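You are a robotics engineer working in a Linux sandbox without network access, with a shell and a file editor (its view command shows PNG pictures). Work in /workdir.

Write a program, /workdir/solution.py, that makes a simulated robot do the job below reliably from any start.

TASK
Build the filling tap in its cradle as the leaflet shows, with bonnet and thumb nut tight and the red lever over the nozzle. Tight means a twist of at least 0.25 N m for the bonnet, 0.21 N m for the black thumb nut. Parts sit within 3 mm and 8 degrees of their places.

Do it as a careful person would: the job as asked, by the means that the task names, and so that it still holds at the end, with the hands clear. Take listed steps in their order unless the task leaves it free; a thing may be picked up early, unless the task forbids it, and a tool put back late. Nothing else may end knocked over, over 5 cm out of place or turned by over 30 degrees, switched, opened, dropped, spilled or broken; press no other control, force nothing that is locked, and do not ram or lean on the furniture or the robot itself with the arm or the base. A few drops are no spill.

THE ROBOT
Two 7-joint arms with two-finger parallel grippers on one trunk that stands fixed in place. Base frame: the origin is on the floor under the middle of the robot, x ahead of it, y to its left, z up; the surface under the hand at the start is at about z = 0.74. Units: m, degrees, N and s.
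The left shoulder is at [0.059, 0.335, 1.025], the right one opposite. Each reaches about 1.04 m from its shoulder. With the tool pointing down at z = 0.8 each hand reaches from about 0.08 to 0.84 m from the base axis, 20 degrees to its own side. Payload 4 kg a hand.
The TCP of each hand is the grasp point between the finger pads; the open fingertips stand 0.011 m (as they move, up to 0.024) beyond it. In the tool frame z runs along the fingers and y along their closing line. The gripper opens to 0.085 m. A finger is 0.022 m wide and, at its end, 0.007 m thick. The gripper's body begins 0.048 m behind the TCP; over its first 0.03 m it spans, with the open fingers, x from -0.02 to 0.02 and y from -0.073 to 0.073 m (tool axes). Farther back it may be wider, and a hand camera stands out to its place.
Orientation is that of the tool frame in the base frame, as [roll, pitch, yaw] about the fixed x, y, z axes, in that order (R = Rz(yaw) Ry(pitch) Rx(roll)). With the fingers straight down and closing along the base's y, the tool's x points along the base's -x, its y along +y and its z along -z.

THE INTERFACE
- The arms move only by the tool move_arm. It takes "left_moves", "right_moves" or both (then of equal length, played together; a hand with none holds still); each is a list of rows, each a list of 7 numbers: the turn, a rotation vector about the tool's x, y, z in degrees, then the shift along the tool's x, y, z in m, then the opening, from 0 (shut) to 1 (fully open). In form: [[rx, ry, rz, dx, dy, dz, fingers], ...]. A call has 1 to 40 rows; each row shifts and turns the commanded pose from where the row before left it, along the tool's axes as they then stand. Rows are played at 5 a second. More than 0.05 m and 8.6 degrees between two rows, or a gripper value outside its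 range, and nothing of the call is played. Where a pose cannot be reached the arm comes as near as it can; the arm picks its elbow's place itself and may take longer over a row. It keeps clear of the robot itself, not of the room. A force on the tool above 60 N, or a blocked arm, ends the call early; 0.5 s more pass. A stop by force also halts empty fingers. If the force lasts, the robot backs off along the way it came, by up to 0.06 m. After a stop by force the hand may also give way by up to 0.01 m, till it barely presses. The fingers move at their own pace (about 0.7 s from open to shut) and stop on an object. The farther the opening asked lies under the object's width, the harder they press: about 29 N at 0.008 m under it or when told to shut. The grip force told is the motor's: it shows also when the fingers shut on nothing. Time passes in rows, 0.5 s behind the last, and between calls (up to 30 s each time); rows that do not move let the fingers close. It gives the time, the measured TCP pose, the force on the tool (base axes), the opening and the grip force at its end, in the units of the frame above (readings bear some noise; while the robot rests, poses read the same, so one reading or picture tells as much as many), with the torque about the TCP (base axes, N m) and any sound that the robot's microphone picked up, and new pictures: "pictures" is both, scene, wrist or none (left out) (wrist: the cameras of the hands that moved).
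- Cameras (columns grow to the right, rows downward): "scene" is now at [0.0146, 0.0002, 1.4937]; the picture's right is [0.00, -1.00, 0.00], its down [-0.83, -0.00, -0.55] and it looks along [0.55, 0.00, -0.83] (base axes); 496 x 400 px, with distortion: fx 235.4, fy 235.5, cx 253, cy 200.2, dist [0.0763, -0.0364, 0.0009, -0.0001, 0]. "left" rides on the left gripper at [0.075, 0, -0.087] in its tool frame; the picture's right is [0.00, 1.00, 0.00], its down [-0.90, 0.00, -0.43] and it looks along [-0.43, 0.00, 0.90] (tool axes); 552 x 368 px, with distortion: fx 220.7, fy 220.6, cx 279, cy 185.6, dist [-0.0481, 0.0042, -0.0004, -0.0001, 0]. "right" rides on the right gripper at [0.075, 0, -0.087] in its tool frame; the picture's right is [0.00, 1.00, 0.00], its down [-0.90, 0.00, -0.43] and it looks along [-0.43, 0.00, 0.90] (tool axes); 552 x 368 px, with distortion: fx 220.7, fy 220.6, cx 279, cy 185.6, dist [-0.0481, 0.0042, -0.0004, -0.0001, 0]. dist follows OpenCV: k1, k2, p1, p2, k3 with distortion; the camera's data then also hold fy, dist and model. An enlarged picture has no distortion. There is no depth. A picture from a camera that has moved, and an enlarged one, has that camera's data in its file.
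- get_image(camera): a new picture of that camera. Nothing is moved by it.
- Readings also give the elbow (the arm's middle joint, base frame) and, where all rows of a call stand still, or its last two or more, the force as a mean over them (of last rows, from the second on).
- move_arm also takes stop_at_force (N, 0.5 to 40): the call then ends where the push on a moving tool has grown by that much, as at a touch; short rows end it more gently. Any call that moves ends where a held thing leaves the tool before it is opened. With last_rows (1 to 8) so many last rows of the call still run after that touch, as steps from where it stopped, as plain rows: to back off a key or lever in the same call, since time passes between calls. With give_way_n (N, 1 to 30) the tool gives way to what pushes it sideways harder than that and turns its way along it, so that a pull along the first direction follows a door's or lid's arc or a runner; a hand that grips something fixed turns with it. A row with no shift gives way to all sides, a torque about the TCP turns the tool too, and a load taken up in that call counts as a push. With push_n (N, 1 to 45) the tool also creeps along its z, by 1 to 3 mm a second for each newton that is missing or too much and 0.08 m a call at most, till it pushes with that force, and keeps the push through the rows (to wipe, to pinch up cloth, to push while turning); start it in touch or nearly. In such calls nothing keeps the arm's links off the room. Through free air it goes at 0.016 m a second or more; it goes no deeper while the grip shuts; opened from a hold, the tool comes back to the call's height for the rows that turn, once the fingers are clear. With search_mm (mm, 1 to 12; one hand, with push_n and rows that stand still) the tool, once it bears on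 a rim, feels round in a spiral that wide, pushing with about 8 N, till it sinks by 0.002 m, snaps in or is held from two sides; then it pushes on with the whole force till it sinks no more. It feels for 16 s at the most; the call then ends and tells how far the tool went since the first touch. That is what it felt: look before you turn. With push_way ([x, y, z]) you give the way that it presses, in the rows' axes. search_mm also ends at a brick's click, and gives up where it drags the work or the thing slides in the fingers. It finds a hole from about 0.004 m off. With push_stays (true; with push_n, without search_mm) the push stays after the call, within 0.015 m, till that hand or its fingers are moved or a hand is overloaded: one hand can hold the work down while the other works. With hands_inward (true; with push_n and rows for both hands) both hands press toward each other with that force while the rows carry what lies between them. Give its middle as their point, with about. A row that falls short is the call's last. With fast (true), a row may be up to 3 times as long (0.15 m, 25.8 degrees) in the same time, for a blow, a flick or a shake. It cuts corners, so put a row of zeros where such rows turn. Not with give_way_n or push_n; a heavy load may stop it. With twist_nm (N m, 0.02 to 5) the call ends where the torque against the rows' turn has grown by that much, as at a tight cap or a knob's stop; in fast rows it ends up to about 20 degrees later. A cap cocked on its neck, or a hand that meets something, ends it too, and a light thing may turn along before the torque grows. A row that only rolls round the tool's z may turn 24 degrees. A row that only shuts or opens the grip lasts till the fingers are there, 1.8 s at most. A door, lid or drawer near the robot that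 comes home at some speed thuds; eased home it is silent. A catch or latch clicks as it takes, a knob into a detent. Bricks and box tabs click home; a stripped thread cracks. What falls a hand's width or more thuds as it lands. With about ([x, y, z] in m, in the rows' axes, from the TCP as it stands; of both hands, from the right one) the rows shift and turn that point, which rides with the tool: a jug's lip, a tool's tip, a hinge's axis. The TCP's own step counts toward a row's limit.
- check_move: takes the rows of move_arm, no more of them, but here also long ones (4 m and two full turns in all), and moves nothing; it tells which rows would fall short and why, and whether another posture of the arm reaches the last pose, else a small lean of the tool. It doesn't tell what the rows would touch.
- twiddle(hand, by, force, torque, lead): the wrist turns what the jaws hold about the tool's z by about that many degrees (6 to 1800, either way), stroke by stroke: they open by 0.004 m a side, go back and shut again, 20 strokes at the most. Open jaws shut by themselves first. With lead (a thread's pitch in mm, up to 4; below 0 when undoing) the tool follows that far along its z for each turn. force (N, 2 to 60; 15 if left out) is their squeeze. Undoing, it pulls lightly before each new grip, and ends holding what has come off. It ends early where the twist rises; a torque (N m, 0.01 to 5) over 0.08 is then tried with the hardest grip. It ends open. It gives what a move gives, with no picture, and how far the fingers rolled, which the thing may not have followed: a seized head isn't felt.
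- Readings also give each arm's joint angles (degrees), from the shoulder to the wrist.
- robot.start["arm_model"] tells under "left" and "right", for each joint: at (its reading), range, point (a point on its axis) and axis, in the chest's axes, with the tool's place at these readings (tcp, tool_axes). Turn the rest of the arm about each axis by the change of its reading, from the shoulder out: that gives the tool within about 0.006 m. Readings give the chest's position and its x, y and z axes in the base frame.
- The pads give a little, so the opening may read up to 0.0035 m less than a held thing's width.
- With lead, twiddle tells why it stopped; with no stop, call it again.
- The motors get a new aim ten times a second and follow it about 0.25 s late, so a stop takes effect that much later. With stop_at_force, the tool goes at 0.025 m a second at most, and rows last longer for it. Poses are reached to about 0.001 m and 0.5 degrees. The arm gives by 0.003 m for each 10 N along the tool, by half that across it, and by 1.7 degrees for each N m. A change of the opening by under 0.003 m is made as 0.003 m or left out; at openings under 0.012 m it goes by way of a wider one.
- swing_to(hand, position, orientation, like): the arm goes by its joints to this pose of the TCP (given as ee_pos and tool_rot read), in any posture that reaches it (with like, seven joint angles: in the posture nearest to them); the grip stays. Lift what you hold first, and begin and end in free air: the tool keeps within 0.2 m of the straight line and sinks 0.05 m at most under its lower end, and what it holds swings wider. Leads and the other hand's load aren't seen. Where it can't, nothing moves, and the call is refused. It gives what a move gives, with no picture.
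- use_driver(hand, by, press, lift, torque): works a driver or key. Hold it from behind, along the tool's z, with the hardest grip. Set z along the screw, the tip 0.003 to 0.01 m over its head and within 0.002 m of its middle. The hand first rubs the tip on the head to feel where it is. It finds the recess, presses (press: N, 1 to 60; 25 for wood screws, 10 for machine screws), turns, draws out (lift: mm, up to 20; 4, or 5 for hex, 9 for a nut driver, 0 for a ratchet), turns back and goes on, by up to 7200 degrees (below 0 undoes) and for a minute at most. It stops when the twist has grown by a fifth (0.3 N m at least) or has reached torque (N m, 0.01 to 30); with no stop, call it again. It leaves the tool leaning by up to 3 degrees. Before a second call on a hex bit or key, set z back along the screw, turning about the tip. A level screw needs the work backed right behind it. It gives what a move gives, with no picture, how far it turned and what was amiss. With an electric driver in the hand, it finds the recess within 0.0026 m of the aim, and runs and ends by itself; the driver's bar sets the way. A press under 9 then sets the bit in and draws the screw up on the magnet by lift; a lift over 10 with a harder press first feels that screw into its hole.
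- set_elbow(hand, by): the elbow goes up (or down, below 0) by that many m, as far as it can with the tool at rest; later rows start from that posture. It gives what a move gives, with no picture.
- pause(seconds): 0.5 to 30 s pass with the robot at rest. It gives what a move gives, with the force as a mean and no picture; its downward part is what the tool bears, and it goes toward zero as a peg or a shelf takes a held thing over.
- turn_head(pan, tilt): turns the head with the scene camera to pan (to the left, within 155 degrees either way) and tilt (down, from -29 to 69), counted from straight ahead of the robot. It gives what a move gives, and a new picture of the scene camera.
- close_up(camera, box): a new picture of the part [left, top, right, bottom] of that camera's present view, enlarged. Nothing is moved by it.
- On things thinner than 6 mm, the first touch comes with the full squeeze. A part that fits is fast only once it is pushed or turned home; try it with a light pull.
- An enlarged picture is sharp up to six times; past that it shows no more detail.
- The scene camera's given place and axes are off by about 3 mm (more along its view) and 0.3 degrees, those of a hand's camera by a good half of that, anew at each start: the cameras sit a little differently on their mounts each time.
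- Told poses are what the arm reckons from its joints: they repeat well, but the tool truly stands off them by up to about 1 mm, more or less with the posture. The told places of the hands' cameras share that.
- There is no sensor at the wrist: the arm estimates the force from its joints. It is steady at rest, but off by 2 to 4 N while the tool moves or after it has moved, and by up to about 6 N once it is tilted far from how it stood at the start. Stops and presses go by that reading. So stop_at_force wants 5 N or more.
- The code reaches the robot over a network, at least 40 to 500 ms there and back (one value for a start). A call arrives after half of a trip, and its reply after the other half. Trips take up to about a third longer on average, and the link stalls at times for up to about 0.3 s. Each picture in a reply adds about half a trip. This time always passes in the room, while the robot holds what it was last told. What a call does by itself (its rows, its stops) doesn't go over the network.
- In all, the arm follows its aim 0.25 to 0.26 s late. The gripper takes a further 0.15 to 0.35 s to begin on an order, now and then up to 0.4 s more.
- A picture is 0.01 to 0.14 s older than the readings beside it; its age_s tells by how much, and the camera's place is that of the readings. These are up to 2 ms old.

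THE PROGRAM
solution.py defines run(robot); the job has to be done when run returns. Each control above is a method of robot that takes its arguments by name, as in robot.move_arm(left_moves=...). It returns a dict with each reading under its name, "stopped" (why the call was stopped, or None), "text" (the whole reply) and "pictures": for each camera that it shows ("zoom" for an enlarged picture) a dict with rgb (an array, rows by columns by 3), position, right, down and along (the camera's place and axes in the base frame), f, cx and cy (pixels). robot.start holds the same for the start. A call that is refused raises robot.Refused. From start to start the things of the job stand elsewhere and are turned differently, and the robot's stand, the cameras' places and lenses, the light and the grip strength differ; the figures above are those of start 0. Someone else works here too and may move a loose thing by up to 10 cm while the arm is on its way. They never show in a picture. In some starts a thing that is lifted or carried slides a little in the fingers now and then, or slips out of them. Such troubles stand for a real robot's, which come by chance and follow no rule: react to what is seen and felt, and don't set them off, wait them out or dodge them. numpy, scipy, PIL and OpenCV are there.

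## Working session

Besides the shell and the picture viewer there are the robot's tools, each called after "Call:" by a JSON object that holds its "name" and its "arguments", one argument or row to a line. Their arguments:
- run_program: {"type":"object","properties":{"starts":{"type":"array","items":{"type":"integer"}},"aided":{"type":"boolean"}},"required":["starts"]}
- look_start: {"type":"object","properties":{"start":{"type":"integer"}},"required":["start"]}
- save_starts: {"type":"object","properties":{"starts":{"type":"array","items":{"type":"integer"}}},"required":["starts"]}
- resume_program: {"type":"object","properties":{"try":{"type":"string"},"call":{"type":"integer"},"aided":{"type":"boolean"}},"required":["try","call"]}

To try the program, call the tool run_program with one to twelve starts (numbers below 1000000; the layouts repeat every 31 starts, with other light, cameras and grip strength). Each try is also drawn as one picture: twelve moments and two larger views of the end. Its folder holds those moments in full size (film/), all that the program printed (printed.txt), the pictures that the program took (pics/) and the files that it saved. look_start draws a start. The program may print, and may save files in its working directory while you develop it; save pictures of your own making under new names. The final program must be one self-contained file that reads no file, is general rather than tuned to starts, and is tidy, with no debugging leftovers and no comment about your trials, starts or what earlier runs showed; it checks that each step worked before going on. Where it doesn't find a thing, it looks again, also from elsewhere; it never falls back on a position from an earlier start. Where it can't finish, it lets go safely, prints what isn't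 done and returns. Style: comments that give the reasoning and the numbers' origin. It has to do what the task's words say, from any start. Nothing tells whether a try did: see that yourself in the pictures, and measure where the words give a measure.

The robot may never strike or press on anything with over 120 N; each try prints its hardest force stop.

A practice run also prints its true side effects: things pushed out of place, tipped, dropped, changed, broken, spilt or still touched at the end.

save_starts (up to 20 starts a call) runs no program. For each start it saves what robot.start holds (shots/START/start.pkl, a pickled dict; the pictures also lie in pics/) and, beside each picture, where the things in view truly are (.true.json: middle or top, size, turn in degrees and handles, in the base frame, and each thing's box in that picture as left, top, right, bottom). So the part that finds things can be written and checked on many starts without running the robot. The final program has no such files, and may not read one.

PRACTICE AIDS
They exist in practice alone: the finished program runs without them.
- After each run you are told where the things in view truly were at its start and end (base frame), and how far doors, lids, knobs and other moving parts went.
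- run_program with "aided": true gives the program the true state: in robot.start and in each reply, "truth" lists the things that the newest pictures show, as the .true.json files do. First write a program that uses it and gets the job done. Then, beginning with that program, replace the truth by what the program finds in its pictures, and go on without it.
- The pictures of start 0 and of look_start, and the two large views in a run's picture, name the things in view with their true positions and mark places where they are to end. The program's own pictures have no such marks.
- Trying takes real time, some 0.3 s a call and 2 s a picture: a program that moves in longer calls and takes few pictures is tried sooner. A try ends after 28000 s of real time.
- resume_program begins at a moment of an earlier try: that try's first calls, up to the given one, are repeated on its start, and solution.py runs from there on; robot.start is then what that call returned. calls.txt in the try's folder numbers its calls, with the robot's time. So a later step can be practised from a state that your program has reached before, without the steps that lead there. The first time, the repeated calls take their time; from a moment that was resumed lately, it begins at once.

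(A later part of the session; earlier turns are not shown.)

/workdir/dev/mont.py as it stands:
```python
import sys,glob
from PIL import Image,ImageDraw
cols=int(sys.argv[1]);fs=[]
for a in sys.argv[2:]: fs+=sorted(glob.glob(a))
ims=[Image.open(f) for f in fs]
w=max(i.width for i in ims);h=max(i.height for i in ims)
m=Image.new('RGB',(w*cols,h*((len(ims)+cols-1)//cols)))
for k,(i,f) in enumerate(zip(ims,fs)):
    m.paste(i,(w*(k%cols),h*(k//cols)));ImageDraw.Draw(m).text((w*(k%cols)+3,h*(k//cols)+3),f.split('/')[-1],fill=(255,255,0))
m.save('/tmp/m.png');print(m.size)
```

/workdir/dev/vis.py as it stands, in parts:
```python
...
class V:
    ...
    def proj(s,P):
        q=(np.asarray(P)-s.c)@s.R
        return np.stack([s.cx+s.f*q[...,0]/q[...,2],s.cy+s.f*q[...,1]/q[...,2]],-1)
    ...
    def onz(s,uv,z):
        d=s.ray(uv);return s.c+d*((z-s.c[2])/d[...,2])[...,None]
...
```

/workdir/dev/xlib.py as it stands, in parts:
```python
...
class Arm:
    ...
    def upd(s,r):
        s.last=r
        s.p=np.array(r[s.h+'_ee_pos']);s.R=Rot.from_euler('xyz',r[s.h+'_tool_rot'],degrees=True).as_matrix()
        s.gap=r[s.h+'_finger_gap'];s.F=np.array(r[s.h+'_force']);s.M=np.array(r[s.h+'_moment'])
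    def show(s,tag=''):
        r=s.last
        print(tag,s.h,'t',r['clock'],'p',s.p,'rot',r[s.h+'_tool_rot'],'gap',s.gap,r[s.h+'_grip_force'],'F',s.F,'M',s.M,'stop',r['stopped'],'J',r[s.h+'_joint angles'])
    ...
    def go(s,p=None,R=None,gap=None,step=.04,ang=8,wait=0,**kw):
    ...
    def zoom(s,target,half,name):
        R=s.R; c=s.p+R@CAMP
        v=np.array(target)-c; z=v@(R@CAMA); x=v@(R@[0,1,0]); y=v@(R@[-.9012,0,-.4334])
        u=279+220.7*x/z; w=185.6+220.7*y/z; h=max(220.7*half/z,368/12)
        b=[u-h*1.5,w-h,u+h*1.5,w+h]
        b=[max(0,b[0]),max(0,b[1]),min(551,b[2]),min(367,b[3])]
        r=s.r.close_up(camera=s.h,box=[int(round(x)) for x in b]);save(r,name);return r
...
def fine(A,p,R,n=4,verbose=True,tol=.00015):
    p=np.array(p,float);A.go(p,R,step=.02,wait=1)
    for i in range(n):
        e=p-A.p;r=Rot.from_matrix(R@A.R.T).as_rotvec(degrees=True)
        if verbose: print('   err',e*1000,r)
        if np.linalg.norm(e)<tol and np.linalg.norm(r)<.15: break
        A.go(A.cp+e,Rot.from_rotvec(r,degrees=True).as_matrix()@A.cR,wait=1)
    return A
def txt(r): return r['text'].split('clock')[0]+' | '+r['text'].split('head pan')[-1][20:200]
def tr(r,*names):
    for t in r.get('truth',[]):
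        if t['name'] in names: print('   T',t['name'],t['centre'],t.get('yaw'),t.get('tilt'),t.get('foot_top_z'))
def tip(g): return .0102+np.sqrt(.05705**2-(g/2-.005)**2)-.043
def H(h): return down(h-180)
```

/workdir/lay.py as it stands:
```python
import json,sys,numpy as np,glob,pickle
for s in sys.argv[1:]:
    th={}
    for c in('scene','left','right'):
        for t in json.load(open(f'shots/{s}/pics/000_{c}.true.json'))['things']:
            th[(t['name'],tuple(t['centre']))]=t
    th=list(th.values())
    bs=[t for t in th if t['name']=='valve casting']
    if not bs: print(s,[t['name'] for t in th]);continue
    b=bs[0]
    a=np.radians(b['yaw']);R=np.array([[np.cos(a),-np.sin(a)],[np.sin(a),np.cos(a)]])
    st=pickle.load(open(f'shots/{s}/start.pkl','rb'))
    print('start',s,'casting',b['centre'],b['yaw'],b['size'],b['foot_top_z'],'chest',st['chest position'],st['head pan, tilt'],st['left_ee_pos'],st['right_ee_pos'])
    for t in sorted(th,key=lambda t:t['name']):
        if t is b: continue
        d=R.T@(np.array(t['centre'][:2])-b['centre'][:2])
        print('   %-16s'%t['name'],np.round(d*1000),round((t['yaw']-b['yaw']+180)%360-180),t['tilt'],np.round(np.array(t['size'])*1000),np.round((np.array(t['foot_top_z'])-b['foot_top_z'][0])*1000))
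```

View /workdir/start0/pics/000_scene.png

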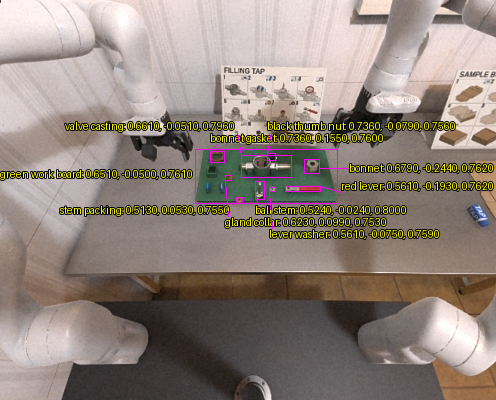

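```bash
cd /workdir; python3 dev/mont.py 3 'shots/[0-5]/pics/000_scene.png'; python3 lay.py 0 1 2 3 4 5 6 7 8 9 10 11 | cut -c1-200 | grep -v "seat ring\|washer\|lever" | head -150; ls runs/011_start0 runs/011_start0/pics | head -60
```

```text
(1488, 800)
start 0 casting [0.661, -0.051, 0.796] -90.0 [0.198, 0.07, 0.093] [0.75, 0.843] chest [-0.0001, 0.0001, 1.0247] [0.2, 56.4] [0.4894, 0.2359, 1.0089] [0.4765, -0.2611, 1.0738]
   ball stem        [ -27. -137.] -64 0 [ 27.  34. 101.] [  0. 101.]
   black thumb nut  [28. 75.] -146 0 [30. 30. 13.] [ 0. 13.]
   bonnet           [193.  18.] -25 0 [60. 60. 25.] [ 0. 25.]
   bonnet gasket    [-206.   75.] 0 0 [60. 60.  4.] [ 8. 12.]
   gland collar     [-150.  -38.] 6 0 [26. 26.  7.] [0. 7.]
   green work board [ -1. -10.] 0 0 [540. 280.  42.] [-10.  32.]
   stem packing     [-104. -148.] 102 0 [20. 20. 10.] [ 0. 10.]
start 2 casting [0.711, 0.049, 0.796] -90.0 [0.198, 0.07, 0.093] [0.75, 0.843] chest [0.0, 0.0, 1.0247] [0.5, 48.5] [0.4683, 0.3463, 1.095] [0.5119, -0.1817, 1.0065]
   ball stem        [-167.  -47.] 86 0 [ 27.  34. 101.] [  0. 101.]
   black thumb nut  [134. -18.] 12 0 [30. 30. 13.] [ 0. 13.]
   bonnet           [121.  96.] 87 0 [60. 60. 25.] [ 0. 25.]
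   bonnet gasket    [-206.   75.] 0 0 [60. 60.  4.] [ 8. 12.]
   gland collar     [ -82. -147.] -41 0 [26. 26.  7.] [0. 7.]
   green work board [ -1. -10.] 0 0 [540. 280.  42.] [-10.  32.]
   stem packing     [ -23. -144.] 27 0 [20. 20. 10.] [ 0. 10.]
start 3 casting [0.661, 0.049, 0.796] -90.0 [0.198, 0.07, 0.093] [0.75, 0.843] chest [-0.0001, 0.0, 1.0247] [4.1, 49.7] [0.4774, 0.4064, 1.0641] [0.5371, -0.0826, 1.0117]
   ball stem        [-269.  -66.] -22 0 [ 27.  34. 101.] [  0. 101.]
   black thumb nut  [-17.  72.] -175 0 [30. 30. 13.] [ 0. 13.]
   bonnet           [ 77. 102.] 67 0 [60. 60. 25.] [ 0. 25.]
   bonnet gasket    [-206.   75.] 0 0 [60. 60.  4.] [ 8. 12.]
   gland collar     [ -54. -142.] 1 0 [26. 26.  7.] [0. 7.]
   green work board [ -1. -10.] 0 0 [540. 280.  42.] [-10.  32.]
   stem packing     [-129. -103.] 131 0 [20. 20. 10.] [ 0. 10.]
   tap leaflet      [ 22. 265.] 1 0 [420. 193. 265.] [-10. 255.]
start 4 casting [0.611, 0.049, 0.796] -90.0 [0.198, 0.07, 0.093] [0.75, 0.843] chest [-0.0001, 0.0001, 1.0249] [8.8, 48.6] [0.5128, 0.3663, 1.0344] [0.449, -0.0988, 1.0936]
   ball stem        [-153.  -43.] 174 0 [ 27.  34. 101.] [  0. 101.]
   black thumb nut  [204. -15.] 0 0 [30. 30. 13.] [ 0. 13.]
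   bonnet           [199. 108.] 78 0 [60. 60. 25.] [ 0. 25.]
   bonnet gasket    [-206.   75.] 0 0 [60. 60.  4.] [ 8. 12.]
   gland collar     [ -0. -67.] 167 0 [26. 26.  7.] [0. 7.]
   green work board [ -1. -10.] 0 0 [540. 280.  42.] [-10.  32.]
   stem packing     [ -79. -141.] -92 0 [20. 20. 10.] [ 0. 10.]
start 5 casting [0.661, -0.051, 0.796] -90.0 [0.198, 0.07, 0.093] [0.75, 0.843] chest [0.0001, -0.0001, 1.0249] [-9.2, 49.4] [0.462, 0.2863, 1.0272] [0.4272, -0.1691, 1.0664]
   ball stem        [-113. -145.] -103 0 [ 27.  34. 101.] [  0. 101.]
   black thumb nut  [-43. 100.] 119 0 [30. 30. 13.] [ 0. 13.]
   bonnet           [42. 89.] 5 0 [60. 60. 25.] [ 0. 25.]
   bonnet gasket    [-206.   75.] 0 0 [60. 60.  4.] [ 8. 12.]
   gland collar     [   1. -132.] 39 0 [26. 26.  7.] [0. 7.]
   green work board [ -1. -10.] 0 0 [540. 280.  42.] [-10.  32.]
   stem packing     [-258.  -51.] 36 0 [20. 20. 10.] [ 0. 10.]
start 6 casting [0.661, 0.049, 0.796] -90.0 [0.198, 0.07, 0.093] [0.75, 0.843] chest [-0.0002, 0.0001, 1.0248] [6.3, 50.4] [0.5176, 0.3445, 1.0252] [0.4497, -0.0959, 1.1028]
   ball stem        [-216.  -15.] 0 0 [ 27.  34. 101.] [  0. 101.]
   black thumb nut  [184.  80.] -38 0 [30. 30. 13.] [ 0. 13.]
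   bonnet           [78. 98.] 164 0 [60. 60. 25.] [ 0. 25.]
   bonnet gasket    [-206.   75.] 0 0 [60. 60.  4.] [ 8. 12.]
   gland collar     [-13. -64.] 20 0 [26. 26.  7.] [0. 7.]
   green work board [ -1. -10.] 0 0 [540. 280.  42.] [-10.  32.]
   stem packing     [  89. -146.] 30 0 [20. 20. 10.] [ 0. 10.]
start 7 casting [0.711, -0.051, 0.796] -90.0 [0.198, 0.07, 0.093] [0.75, 0.843] chest [0.0001, 0.0001, 1.0248] [-1.3, 49.6] [0.4313, 0.1605, 1.0834] [0.5128, -0.1797, 1.0208]
   ball stem        [-48. -95.] 69 0 [ 27.  34. 101.] [  0. 101.]
   black thumb nut  [ 86. 110.] -28 0 [30. 30. 13.] [ 0. 13.]
   bonnet           [160.  22.] 105 0 [60. 60. 25.] [ 0. 25.]
   bonnet gasket    [-206.   75.] 0 0 [60. 60.  4.] [ 8. 12.]
   gland collar     [ -23. -148.] -138 0 [26. 26.  7.] [0. 7.]
   green work board [ -1. -10.] 0 0 [540. 280.  42.] [-10.  32.]
   stem packing     [-262.   59.] 65 0 [20. 20. 10.] [ 0. 10.]
start 8 casting [0.611, -0.051, 0.796] -90.0 [0.198, 0.07, 0.093] [0.75, 0.843] chest [0.0001, 0.0001, 1.0249] [-6.4, 52.4] [0.5084, 0.1928, 1.0186] [0.495, -0.225, 1.0212]
   ball stem        [-119.  -80.] -136 0 [ 27.  34. 101.] [  0. 101.]
   black thumb nut  [146.  39.] -49 0 [30. 30. 13.] [ 0. 13.]
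   bonnet           [ 64. 111.] -104 0 [60. 60. 25.] [ 0. 25.]
   bonnet gasket    [-206.   75.] 0 0 [60. 60.  4.] [ 8. 12.]
   gland collar     [  14. -143.] -23 0 [26. 26.  7.] [0. 7.]
   green work board [ -1. -10.] 0 0 [540. 280.  42.] [-10.  32.]
   stem packing     [-198.  -57.] 164 0 [20. 20. 10.] [ 0. 10.]
start 9 casting [0.611, -0.051, 0.796] -90.0 [0.198, 0.07, 0.093] [0.75, 0.843] chest [0.0001, 0.0001, 1.0247] [2.0, 52.1] [0.4209, 0.1836, 1.0992] [0.4296, -0.1641, 1.0787]
   ball stem        [-250.  -39.] 36 0 [ 27.  34. 101.] [  0. 101.]
   black thumb nut  [136.  -3.] 12 0 [30. 30. 13.] [ 0. 13.]
   bonnet           [ 78. 100.] 126 0 [60. 60. 25.] [ 0. 25.]
   bonnet gasket    [-206.   75.] 0 0 [60. 60.  4.] [ 8. 12.]
   gland collar     [ -46. -134.] -74 0 [26. 26.  7.] [0. 7.]
   green work board [ -1. -10.] 0 0 [540. 280.  42.] [-10.  32.]
   stem packing     [-131. -142.] -85 0 [20. 20. 10.] [ 0. 10.]
start 10 casting [0.611, -0.051, 0.796] -90.0 [0.198, 0.07, 0.093] [0.75, 0.843] chest [-0.0, 0.0, 1.0248] [-4.9, 51.0] [0.4792, 0.2567, 1.051] [0.4126, -0.2012, 1.0842]
   ball stem        [-216.  -15.] 0 0 [ 27.  34. 101.] [  0. 101.]
   black thumb nut  [207.  11.] 6 0 [30. 30. 13.] [ 0. 13.]
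   bonnet           [102.  91.] 149 0 [60. 60. 25.] [ 0. 25.]
   bonnet gasket    [-206.   75.] 0 0 [60. 60.  4.] [ 8. 12.]
   gland collar     [177. -59.] 135 0 [26. 26.  7.] [0. 7.]
   green work board [ -1. -10.] 0 0 [540. 280.  42.] [-10.  32.]
   stem packing     [-76. -81.] 96 0 [20. 20. 10.] [ 0. 10.]
start 11 casting [0.661, 0.049, 0.796] -90.0 [0.198, 0.07, 0.093] [0.75, 0.843] chest [-0.0001, 0.0002, 1.0245] [9.8, 50.7] [0.4681, 0.276, 1.0924] [0.4464, -0.1096, 1.0987]
   ball stem        [-29. -89.] 171 0 [ 27.  34. 101.] [  0. 101.]
   black thumb nut  [-100.  103.] -36 0 [30. 30. 13.] [ 0. 13.]
   bonnet           [127.  88.] 172 0 [60. 60. 25.] [ 0. 25.]
   bonnet gasket    [-206.   75.] 0 0 [60. 60.  4.] [ 8. 12.]
   gland collar     [-267.   50.] -88 0 [26. 26.  7.] [0. 7.]
   green work board [ -1. -10.] 0 0 [540. 280.  42.] [-10.  32.]
   stem packing     [ 111. -143.] -159 0 [20. 20. 10.] [ 0. 10.]
runs/011_start0:
calls.txt
film
film.png
pics
printed.txt
solution.py
x_a0_zoom.pkl
x_a0_zoom.png
x_a1_zoom.pkl
x_a1_zoom.png
x_a2_zoom.pkl
x_a2_zoom.png
x_a3_zoom.pkl
x_a3_zoom.png
x_a5_zoom.pkl
x_a5_zoom.png
x_a6_zoom.pkl
x_a6_zoom.png

runs/011_start0/pics:
118_zoom.json
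118_zoom.png
126_zoom.json
126_zoom.png
128_left.json
128_left.png
133_zoom.json
133_zoom.png
135_left.json
135_left.png
140_zoom.json
140_zoom.png
142_left.json
142_left.png
147_zoom.json
147_zoom.png
149_left.json
149_left.png
155_zoom.json
155_zoom.png
157_zoom.json
157_zoom.png
```

View /tmp/m.png

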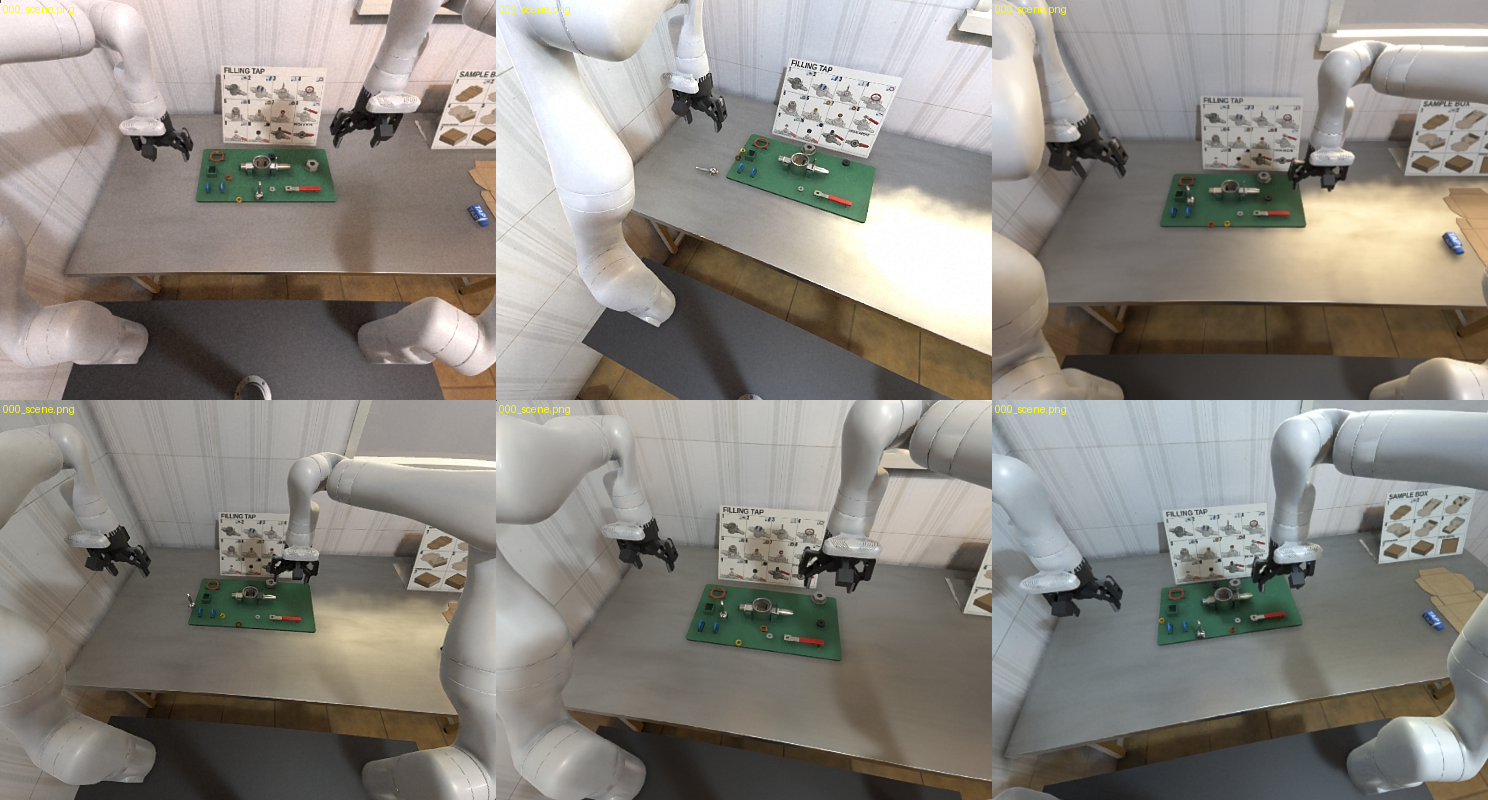

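```bash
cd /workdir; tail -40 runs/011_start0/calls.txt | cut -c1-200; tail -12 runs/011_start0/printed.txt | cut -c1-300; python3 dev/mont.py 2 'runs/011_start0/x_a[56]_zoom.png'
```

```text
87 132.5 s move_arm
88 132.7 s close_up
89 134.6 s move_arm
90 135.8 s move_arm
91 138.1 s move_arm
92 138.3 s close_up
93 141.5 s move_arm
94 144.8 s move_arm
95 146.6 s move_arm
96 147.9 s move_arm
97 150.0 s move_arm
98 151.9 s move_arm
99 152.1 s close_up
100 153.8 s move_arm
101 156.6 s move_arm
102 157.8 s move_arm
103 160.9 s move_arm
104 162.9 s move_arm
105 163.2 s close_up
106 164.4 s move_arm
107 167.4 s move_arm
108 168.7 s move_arm
109 170.8 s move_arm
110 172.7 s move_arm
111 172.9 s close_up
112 174.6 s move_arm
113 176.8 s move_arm
114 178.0 s move_arm
115 180.3 s move_arm
116 182.2 s move_arm
117 182.4 s close_up
118 184.2 s move_arm
119 186.5 s move_arm
120 187.5 s move_arm
121 188.8 s move_arm
122 189.9 s move_arm
123 191.6 s move_arm
124 191.8 s close_up
125 193.9 s move_arm
126 194.2 s close_up
   T bonnet gasket [0.733, 0.155, 0.772] -89.0 0 [0.77, 0.774]
   T bonnet gasket [0.734, 0.156, 0.76] -89.0 0 [0.758, 0.762]
grip left t 180.3 p [0.7363 0.1549 0.778 ] rot [179.9, -0.5, 0.0] gap 0.0468 1.1 F [ 1.3 -1.   0.4] M [ 0.04  0.19 -0.06] stop None J [16.0, 69.2, 5.7, 36.7, -5.5, 73.8, -12.5]
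lift left t 182.2 p [0.7366 0.1551 0.7926] rot [179.9, -0.5, 0.0] gap 0.046 0.1 F [ 0.2 -1.3  0.4] M [ 0.    0.17 -0.24] stop None J [15.9, 68.4, 5.7, 35.8, -5.4, 75.5, -12.5]
   T bonnet gasket [0.733, 0.155, 0.76] -88.0 0 [0.758, 0.762]
  (resync) 
   T bonnet gasket [0.733, 0.155, 0.76] -88.0 0 [0.758, 0.762]
  (resync) 
grip left t 191.6 p [0.7335 0.1814 0.7816] rot [-180.0, -0.5, 0.2] gap 0.0084 29.0 F [-0.1 -1.2  0.6] M [ 0.1   0.11 -0.21] stop None J [14.0, 67.1, 5.5, 40.9, -5.2, 71.7, -10.5]
   T bonnet gasket [0.734, 0.156, 0.76] -88.0 0 [0.758, 0.762]
lift left t 193.9 p [0.7334 0.1812 0.8119] rot [-180.0, -0.5, 0.2] gap 0.0084 29.4 F [ 2.  -0.3  0.5] M [-0.18  0.28 -0.09] stop None J [14.0, 65.3, 5.5, 39.2, -5.0, 75.1, -10.6]
   T bonnet gasket [0.734, 0.156, 0.791] -88.0 0 [0.788, 0.793]
(1104, 372)
```

View /tmp/m.png

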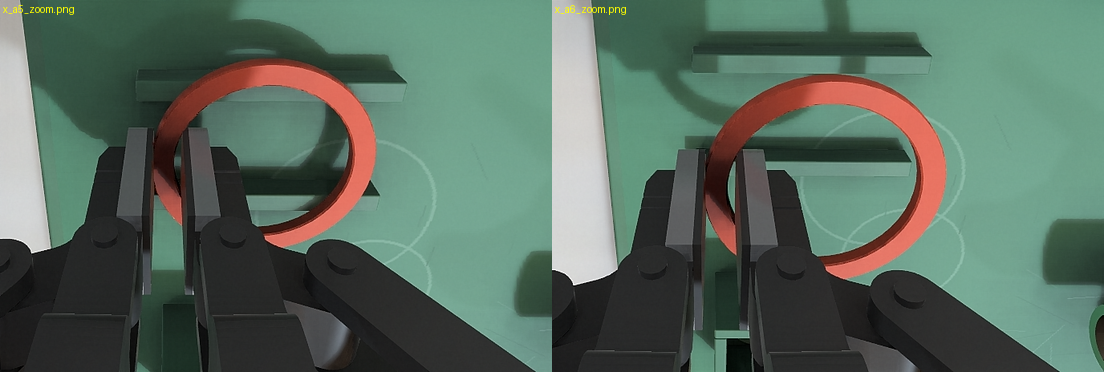

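```bash
cd /workdir; cat > dev/e9.py <<'EOF'
def run(robot):
    A=Arm(robot,'right');L=Arm(robot,'left');s=robot.start
    L.g=0
    C=np.array([.6614,-.0347]);B=.75
    off=np.array([.7334-.7338,.1812-.1557])
    L.go([.73,.18,.895],H(0))
    L.go([*(C+off),.895],H(0))
    fine(L,[*(C+off),.86],H(0),n=2)
    r=L.zoom([*C,.82],.05,'a0');tr(r,'bonnet gasket','ball stem')
    r=L.go([*(C+off),B+.058+tip(.0084)],step=.002,stop_at_force=5);L.show('down');print(txt(r))
    r=L.zoom([*C,.81],.05,'a1');tr(r,'bonnet gasket','ball stem')
    r=L.go(gap=.014,wait=3);L.show('open');print(txt(r))
    r=L.zoom([*C,.81],.05,'a2');tr(r,'bonnet gasket','ball stem')
    L.go([*(C+off),.89]);L.go([*C,.89],gap=.085,wait=3)
    r=L.zoom([*C,.81],.05,'a3');tr(r,'bonnet gasket','ball stem')
    L.go([.6,.2,.92]);L.go([.42,.35,1.0])
    N=np.array([.6796,-.2436])
    A.go([*N,.85],H(5),gap=.065)
    fine(A,[*N,B+.012+tip(.045)],H(5),n=1)
    r=A.go(gap=0,wait=1);A.show('grip')
    A.go([*N,.895],step=.02);A.show('lift')
    fine(A,[*C,.895],H(-55),n=2)
    r=A.zoom([*C,.87],.045,'a5');tr(r,'bonnet')
    r=A.go([*C,B+.055+tip(.045)],step=.003,stop_at_force=7);A.show('down');print(txt(r))
    r=A.zoom([*C,.82],.05,'a6');tr(r,'bonnet','ball stem','bonnet gasket')
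    for k in range(3):
        r=robot.twiddle(hand='right',by=1500,force=20,torque=.4,lead=2);A.upd(r);A.show('tw');print(r['text'])
        r=A.zoom([*C,.82],.05,f'a7{k}');tr(r,'bonnet','ball stem','bonnet gasket')
        if A.last['stopped'] or 'twist' in A.last['text'][:200]: break
EOF
cat dev/xlib.py dev/e9.py > solution.py
```

```text
(no output)
```

Call:
{"name": "resume_program", "arguments": {
  "try": "011_start0",
  "call": 126,
  "aided": true
}}

```text
start 0: the program ran to its end; ended at 349 s after 30 calls; force stops 0; side effects: none; picture: runs/012_start0/film.png
truly, at the start (base frame, m): seat ring middle [0.567, 0.175, 0.766], turned -90.0 degrees; seat ring middle [0.567, 0.12, 0.766], turned -90.0 degrees; ball stem middle [0.524, -0.024, 0.8], turned -154.0 degrees; bonnet gasket middle [0.736, 0.155, 0.76], turned -90.0 degrees; stem packing middle [0.513, 0.053, 0.755], turned 12.0 degrees; gland collar middle [0.623, 0.099, 0.753], turned -84.0 degrees; lever washer middle [0.561, -0.075, 0.759], turned -90.0 degrees; red lever middle [0.561, -0.193, 0.762], turned -90.0 degrees; bonnet middle [0.679, -0.244, 0.762], turned -115.0 degrees; black thumb nut middle [0.736, -0.079, 0.756], turned 124.0 degrees; valve casting middle [0.661, -0.051, 0.796], turned -90.0 degrees; green work board middle [0.651, -0.05, 0.761], turned -90.0 degrees
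truly, at the end (base frame, m): ball stem middle [0.661, -0.034, 0.805], turned -89.0 degrees; bonnet gasket middle [0.662, -0.034, 0.798], turned -89.0 degrees; stem packing middle [0.513, 0.053, 0.755], turned 12.0 degrees; gland collar middle [0.623, 0.099, 0.753], turned -84.0 degrees; lever washer middle [0.561, -0.075, 0.759], turned -90.0 degrees; red lever middle [0.561, -0.193, 0.762], turned -90.0 degrees; bonnet middle [0.661, -0.034, 0.812], turned 88.0 degrees; black thumb nut middle [0.736, -0.079, 0.756], turned 124.0 degrees; valve casting middle [0.661, -0.05, 0.796], turned -89.0 degrees; green work board middle [0.651, -0.05, 0.761], turned -90.0 degrees; tap leaflet middle [0.922, -0.078, 0.873], turned -93.0 degrees
[0.805, 0.834]
tw right t 296.0 p [ 0.6611 -0.0338  0.8366] rot [-179.3, -0.2, -145.0] gap 0.0645 0.1 F [-1.  -0.9  0.6] M [-0.04 -0.02  0.05] stop None J [35.8, 62.1, 28.6, 45.3, -25.0, 77.1, -160.5]
clock: 296.0
left_ee_pos: [0.4203, 0.3501, 1.0021]
left_tool_rot: [-179.9, 0.0, 0.3]
left_force: [-0.7, -2.0, 0.3]
left_mean force: [-0.67, -2.08, 0.3]
left_moment: [0.12, -0.1, -0.07]
left_finger_gap: 0.0853
left_grip_force: 0.0
left_joint angles: [2.6, 9.9, 7.1, 104.1, -1.3, 66.1, 4.5]
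left_elbow: [0.1329, 0.3321, 1.4389]
right_ee_pos: [0.6611, -0.0338, 0.8366]
right_tool_rot: [-179.3, -0.2, -145.0]
right_force: [-1.0, -0.9, 0.6]
right_mean force: [-0.87, -1.12, 0.41]
right_moment: [-0.04, -0.02, 0.05]
right_finger_gap: 0.0645
right_grip_force: 0.1
right_joint angles: [35.8, 62.1, 28.6, 45.3, -25.0, 77.1, -160.5]
right_elbow: [0.367, -0.117, 1.219]
chest position: [-0.0001, 0.0001, 1.0247]
chest axes: [[1.0, 0.0, 0.0], [0.0, 1.0, 0.0], [0.0, 0.0, 1.0]]
head pan, tilt: [0.2, 56.4]
fingers rolled: 810.0
strokes: 6
   T ball stem [0.661, -0.034, 0.805] -90.0 0 [0.755, 0.856]
   T bonnet gasket [0.662, -0.034, 0.799] -90.0 1 [0.797, 0.802]
   T bonnet [0.661, -0.034, 0.814] 95.0 0 [0.802, 0.827]
tw right t 349.0 p [ 0.6611 -0.0336  0.8355] rot [-180.0, -0.4, -1.6] gap 0.0649 0.0 F [-0.3  0.8  1.2] M [-0.25  0.05  0.05] stop the twist at the wrist rose to the torque asked for J [26.5, 60.5, 0.9, 45.5, -0.6, 73.7, -27.5]
clock: 349.0
left_ee_pos: [0.4203, 0.3501, 1.0021]
left_tool_rot: [-179.9, 0.0, 0.3]
left_force: [-0.4, -2.3, 0.5]
left_mean force: [-0.47, -2.24, 0.48]
left_moment: [0.22, -0.03, -0.06]
left_finger_gap: 0.0853
left_grip_force: 0.1
left_joint angles: [2.6, 9.9, 7.1, 104.1, -1.3, 66.1, 4.5]
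left_elbow: [0.1329, 0.3321, 1.4389]
right_ee_pos: [0.6611, -0.0336, 0.8355]
right_tool_rot: [-180.0, -0.4, -1.6]
right_force: [-0.3, 0.8, 1.2]
right_mean force: [-0.58, 0.61, 1.07]
right_moment: [-0.25, 0.05, 0.05]
right_finger_gap: 0.0649
right_grip_force: 0.0
right_joint angles: [26.5, 60.5, 0.9, 45.5, -0.6, 73.7, -27.5]
right_elbow: [0.3899, -0.1711, 1.232]
chest position: [-0.0001, 0.0001, 1.0247]
chest axes: [[1.0, 0.0, 0.0], [0.0, 1.0, 0.0], [0.0, 0.0, 1.0]]
head pan, tilt: [0.2, 56.4]
fingers rolled: 388.0
strokes: 5
stopped: the twist at the wrist rose to the torque asked for
   T ball stem [0.661, -0.034, 0.805] -89.0 0 [0.755, 0.856]
   T bonnet gasket [0.662, -0.034, 0.798] -89.0 0 [0.796, 0.8]
   T bonnet [0.661, -0.034, 0.812] 88.0 0 [0.8, 0.825]
```

```bash
cd /workdir; head -40 runs/012_start0/printed.txt | cut -c1-260; cat runs/012_start0/calls.txt | tail -32; python3 dev/mont.py 3 'runs/012_start0/x_a*_zoom.png'
```

```text
   err [ 0.1 -0.6  0. ] [ 0.  -0.   0.2]
   err [0.3 0.1 0. ] [-0.0002 -0.1     0.2   ]
   T ball stem [0.661, -0.035, 0.805] -89.0 0 [0.755, 0.856]
   T bonnet gasket [0.661, -0.034, 0.839] -88.0 1 [0.836, 0.841]
  (resync) 
down left t 205.1 p [ 0.6615 -0.0097  0.8395] rot [179.7, -0.1, 0.3] gap 0.0084 28.9 F [ 4.  -0.5  0.9] M [-0.04  0.51 -0.06] stop stopped in row 14 (left hand): the force on the tool changed by as much as was asked; the commanded pose now lies on the row's li
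 | stopped in row 14 (left hand): the force on the tool changed by as much as was asked; the commanded pose now lies on the row's line, as far along as the tool got
   T ball stem [0.662, -0.035, 0.806] -90.0 0 [0.755, 0.856]
   T bonnet gasket [0.662, -0.035, 0.818] -88.0 1 [0.816, 0.821]
open left t 207.4 p [ 0.6607 -0.0096  0.8398] rot [-179.9, -0.1, 0.3] gap 0.0145 0.0 F [ 4.  -1.1  1.3] M [ 0.11  0.51 -0.19] stop None J [30.9, 64.6, 5.6, 35.7, -4.9, 79.9, -28.0]
 | 
   T ball stem [0.662, -0.037, 0.806] -90.0 3 [0.754, 0.857]
   T bonnet gasket [0.661, -0.034, 0.802] -88.0 8 [0.794, 0.81]
   T ball stem [0.661, -0.034, 0.805] -90.0 0 [0.755, 0.856]
   T bonnet gasket [0.661, -0.034, 0.802] -88.0 8 [0.794, 0.81]
   err [ 0.1     0.     -0.1003] [-0.0085  0.0996  0.2   ]
grip right t 221.6 p [ 0.6797 -0.2434  0.7832] rot [-179.9, 0.2, 5.2] gap 0.0508 28.9 F [ 0.  -0.1  1. ] M [-0.16  0.04  0.06] stop None J [7.6, 57.6, -0.4, 62.6, 0.2, 60.1, -2.7]
lift right t 223.5 p [ 0.6795 -0.2436  0.8947] rot [-179.9, 0.3, 5.2] gap 0.0508 29.2 F [ 0.  -0.2 -3.7] M [-0.05  0.16 -0.04] stop None J [7.6, 50.6, -0.4, 55.6, 0.2, 74.1, -2.7]
   err [-0.2 -0.1  0.3] [ 0.115  -0.1636 -0.2   ]
   err [-0.3 -0.1 -0.2] [0.1319 0.3356 0.2995]
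   T bonnet [0.662, -0.035, 0.874] -175.0 0 [0.862, 0.887]
  (resync) 
down right t 234.5 p [ 0.6616 -0.0354  0.8403] rot [180.0, 0.4, -54.8] gap 0.0508 28.9 F [-0.8 -0.6 -1.7] M [-0.15 -0.02  0.16] stop stopped in row 21 (right hand): the force on the tool changed by as much as was asked; the commanded pose now lies on the row's
 | stopped in row 21 (right hand): the force on the tool changed by as much as was asked; the commanded pose now lies on the row's line, as far along as the tool got
   T ball stem [0.661, -0.035, 0.806] -90.0 0 [0.755, 0.856]
   T bonnet gasket [0.661, -0.034, 0.802] -88.0 8 [0.794, 0.81]
   T bonnet [0.661, -0.035, 0.819] -175.0 3 [0.805, 0.834]
tw right t 296.0 p [ 0.6611 -0.0338  0.8366] rot [-179.3, -0.2, -145.0] gap 0.0645 0.1 F [-1.  -0.9  0.6] M [-0.04 -0.02  0.05] stop None J [35.8, 62.1, 28.6, 45.3, -25.0, 77.1, -160.5]
clock: 296.0
left_ee_pos: [0.4203, 0.3501, 1.0021]
left_tool_rot: [-179.9, 0.0, 0.3]
left_force: [-0.7, -2.0, 0.3]
left_mean force: [-0.67, -2.08, 0.3]
left_moment: [0.12, -0.1, -0.07]
left_finger_gap: 0.0853
left_grip_force: 0.0
left_joint angles: [2.6, 9.9, 7.1, 104.1, -1.3, 66.1, 4.5]
left_elbow: [0.1329, 0.3321, 1.4389]
right_ee_pos: [0.6611, -0.0338, 0.8366]
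right_tool_rot: [-179.3, -0.2, -145.0]
125 193.9 s move_arm
126 194.2 s close_up
127 195.6 s move_arm
128 197.5 s move_arm
129 198.8 s move_arm
130 200.0 s move_arm
131 201.1 s move_arm
132 201.3 s close_up
133 205.1 s move_arm
134 205.3 s close_up
135 207.4 s move_arm
136 207.7 s close_up
137 209.0 s move_arm
138 210.5 s move_arm
139 210.7 s close_up
140 213.1 s move_arm
141 215.2 s move_arm
142 216.7 s move_arm
143 218.4 s move_arm
144 219.6 s move_arm
145 221.6 s move_arm
146 223.5 s move_arm
147 226.8 s move_arm
148 227.9 s move_arm
149 229.0 s move_arm
150 229.2 s close_up
151 234.5 s move_arm
152 234.7 s close_up
153 296.0 s twiddle
154 296.2 s close_up
155 349.0 s twiddle
156 349.2 s close_up
(1656, 1116)
```

View /tmp/m.png

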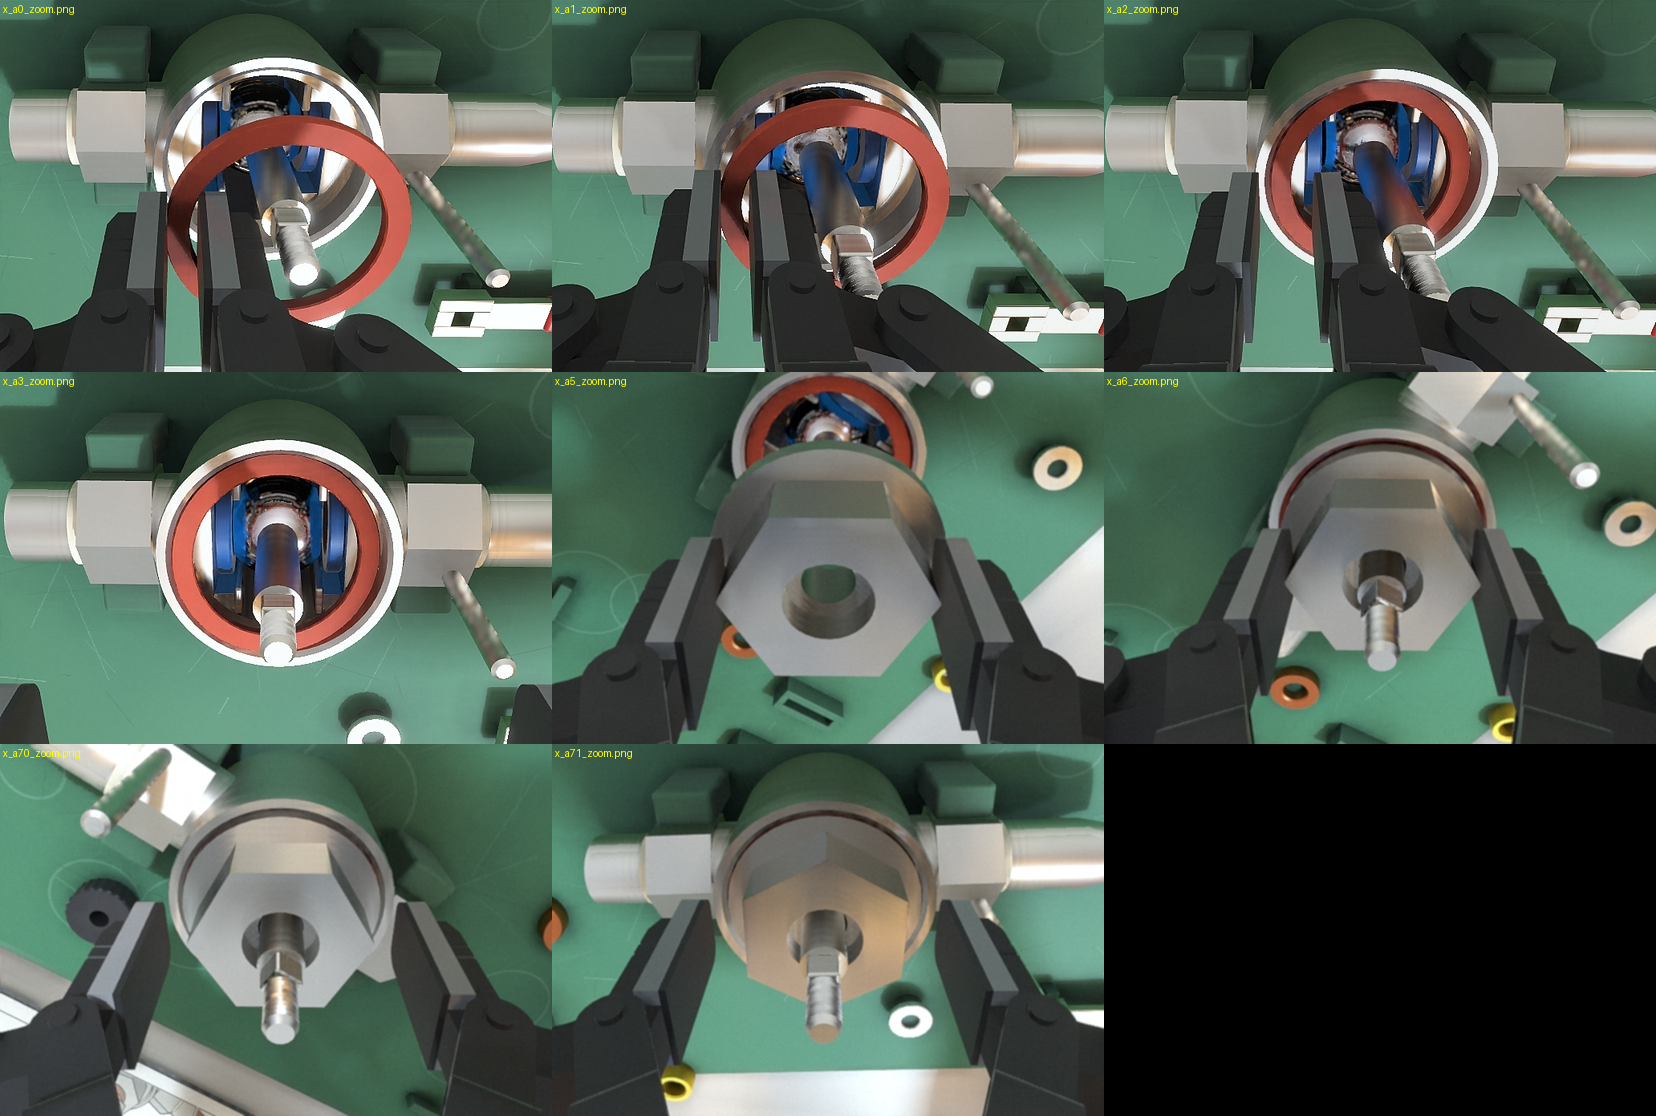

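```bash
cd /workdir; cat dev/m1.py | head -40; ls runs/005_start9/*.pkl | head -30; python3 -c "
import numpy as np;print(np.load('dev/cal9.npy')*1000,np.load('dev/cal0.npy')*1000)"; python3 dev/mont.py 4 'runs/005_start9/x_*_zoom.png'
```

```text
from vis import *
vs=[V(f) for f in sorted(glob.glob('../runs/005_start9/x_c*.pkl'))]
x=np.array([.611,-.035,.812,.035,0,0,0,0,0,0])
for w in (25,20,10,5,3,2):
    E=[]
    for v in vs: v.set(x[4:]);E.append(edges(v,circ(x[:3],x[3]),w,w>4))
    def res(x):
        o=[]
        for v,e in zip(vs,E):
            v.set(x[4:]);o.append((np.linalg.norm(v.onz(e,x[2])[:,:2]-x[:2],axis=1)-x[3])*1000)
        return np.concatenate(o+[x[4:7]*1000/2*.5,[(x[2]-.810)*1e6],x[7:]/.003*.5])
    r=least_squares(res,x,loss='cauchy',f_scale=.03*w,x_scale=.001);x=r.x
    print(w,x*1000,np.median(abs(r.fun)))
for v,e in zip(vs,E):
    v.set(x[4:])
    r=least_squares(lambda y:(np.linalg.norm(v.onz(e,y[2])[:,:2]-y[:2],axis=1)-x[3])*1000,x[:3],loss='cauchy',f_scale=.05,x_scale=.001)
    print(r.x*1000,len(e),np.median(abs(r.fun)))
np.save('cal9.npy',x)
runs/005_start9/x_c00_zoom.pkl
runs/005_start9/x_c01_zoom.pkl
runs/005_start9/x_c02_zoom.pkl
runs/005_start9/x_c03_zoom.pkl
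runs/005_start9/x_c04_zoom.pkl
runs/005_start9/x_c05_zoom.pkl
runs/005_start9/x_c06_zoom.pkl
runs/005_start9/x_c07_zoom.pkl
runs/005_start9/x_c08_zoom.pkl
runs/005_start9/x_c09_zoom.pkl
runs/005_start9/x_c10_zoom.pkl
runs/005_start9/x_c11_zoom.pkl
[ 6.11438973e+02 -3.40023839e+01  8.10000000e+02  3.45943412e+01
  2.58269173e+00  5.83350170e-02 -2.41302623e+00 -3.02475334e-01
 -3.58799996e+00  3.61833958e+00] [ 6.61375561e+02 -3.47455946e+01  8.07600000e+02  3.46000012e+01
 -4.81896543e-01 -1.14177513e+00 -3.65831454e-01 -2.58904742e+00
  6.16539189e-01 -1.91012768e-01]
(2208, 1116)
```

View /tmp/m.png

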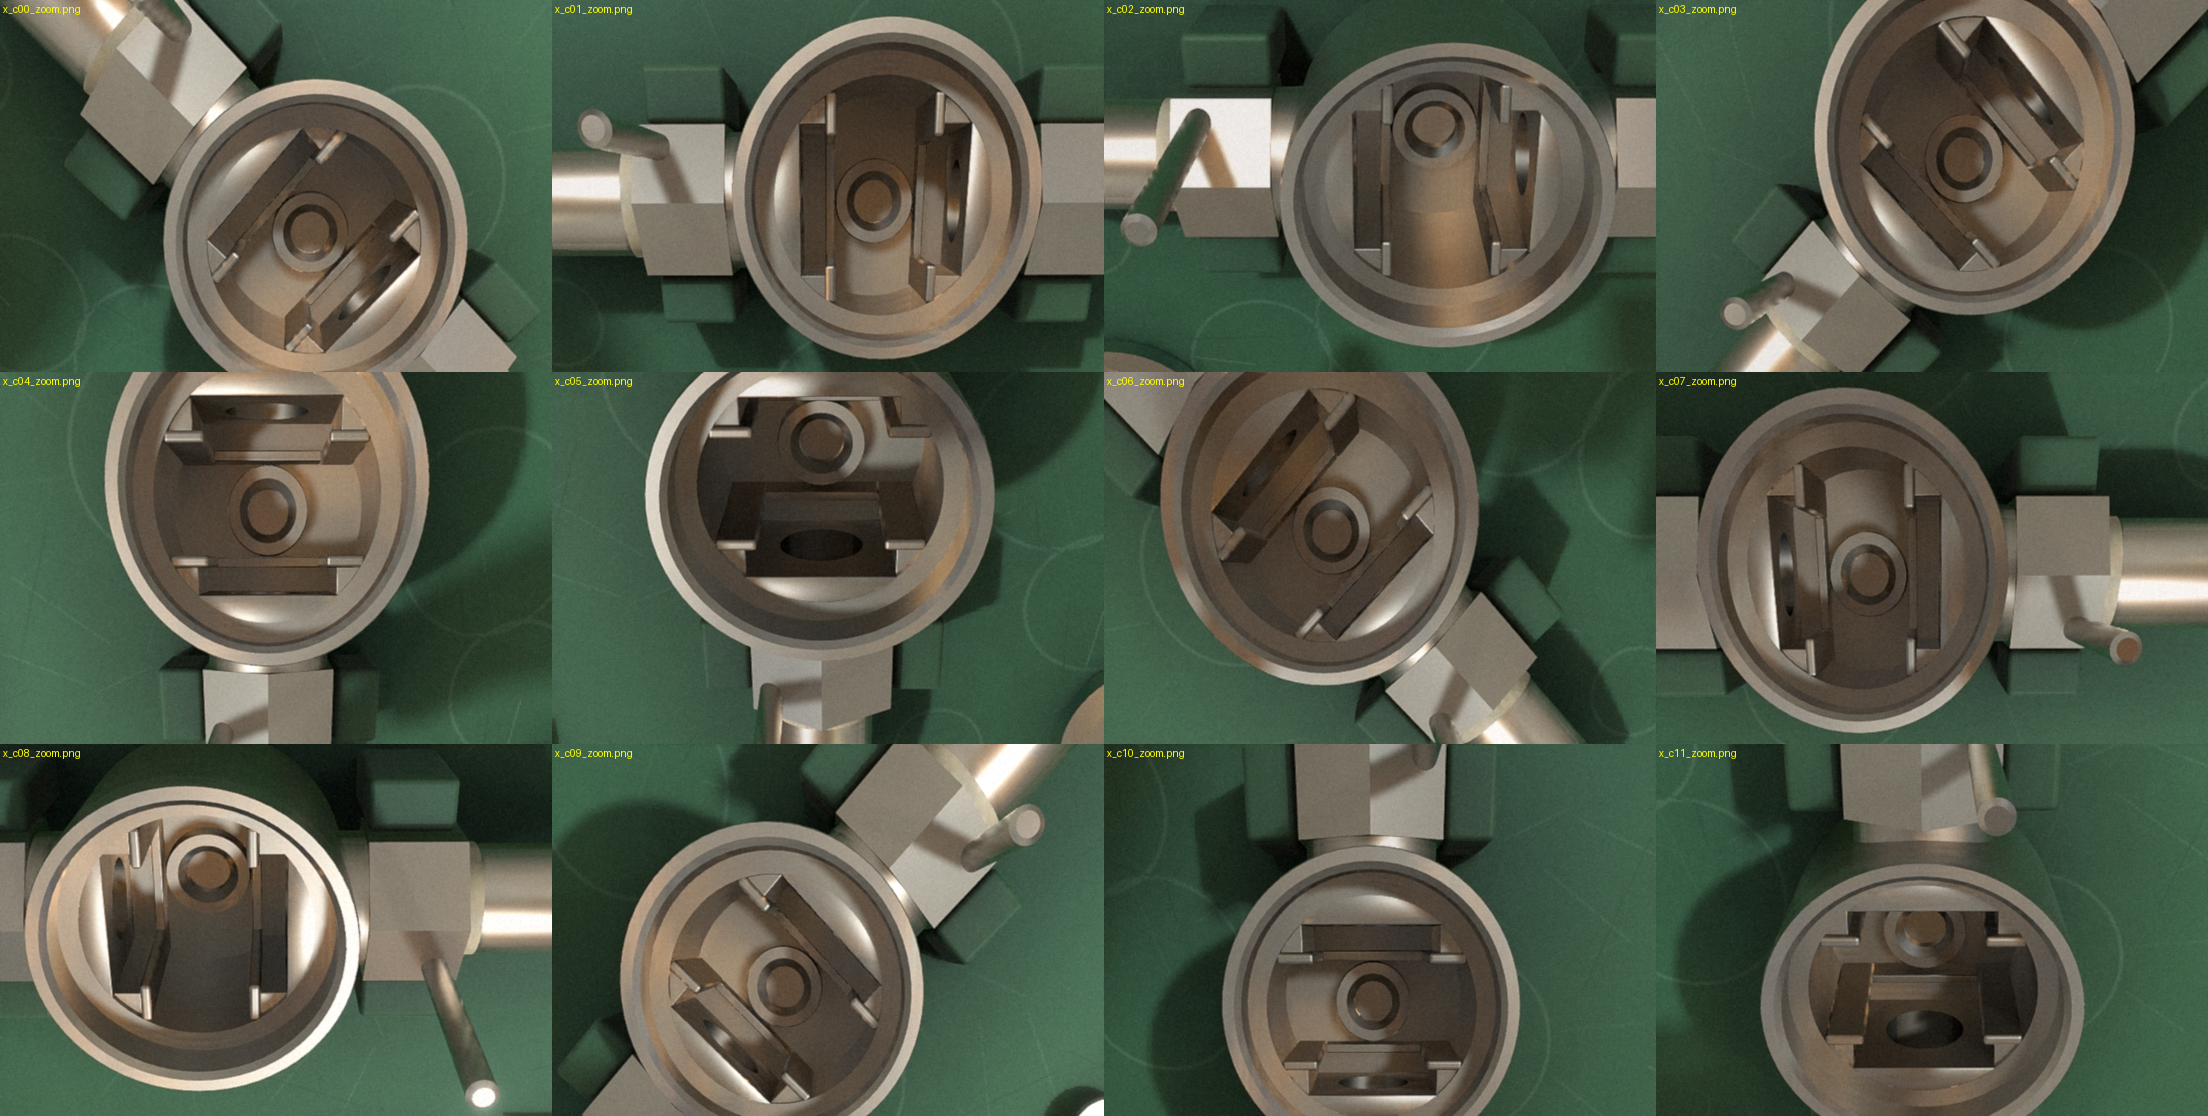

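```bash
cd /workdir/dev; cat > m7.py <<'EOF'
from vis import *
x=np.load('cal9.npy')
obs={1:(42,128),2:(34,229),7:(469,276),8:(483,352),9:(475,80),11:(340,73)}
vs={k:V(f'../runs/005_start9/x_c{k:02d}_zoom.pkl',x[4:]) for k in obs}
r=least_squares(lambda p:np.concatenate([vs[k].proj(p)-obs[k] for k in obs]),[.6,-.08,.84],x_scale=.001)
print((r.x-x[:3])*1000+[0,0,57.4],r.fun)
for k in (7,):
    v=vs[k];print(np.linalg.norm(v.onz((469-16,276),r.x[2])-v.onz((469+16,276),r.x[2]))*1000)
EOF
python3 m7.py
```

```text
[-12.3786 -53.9339  92.6502] [-0.6175  0.9673 -1.7012  0.2729 -0.6711  0.2558 -1.5489 -0.7049 -0.0549 -0.0596  1.1008  0.2762]
5.998873327565139
```

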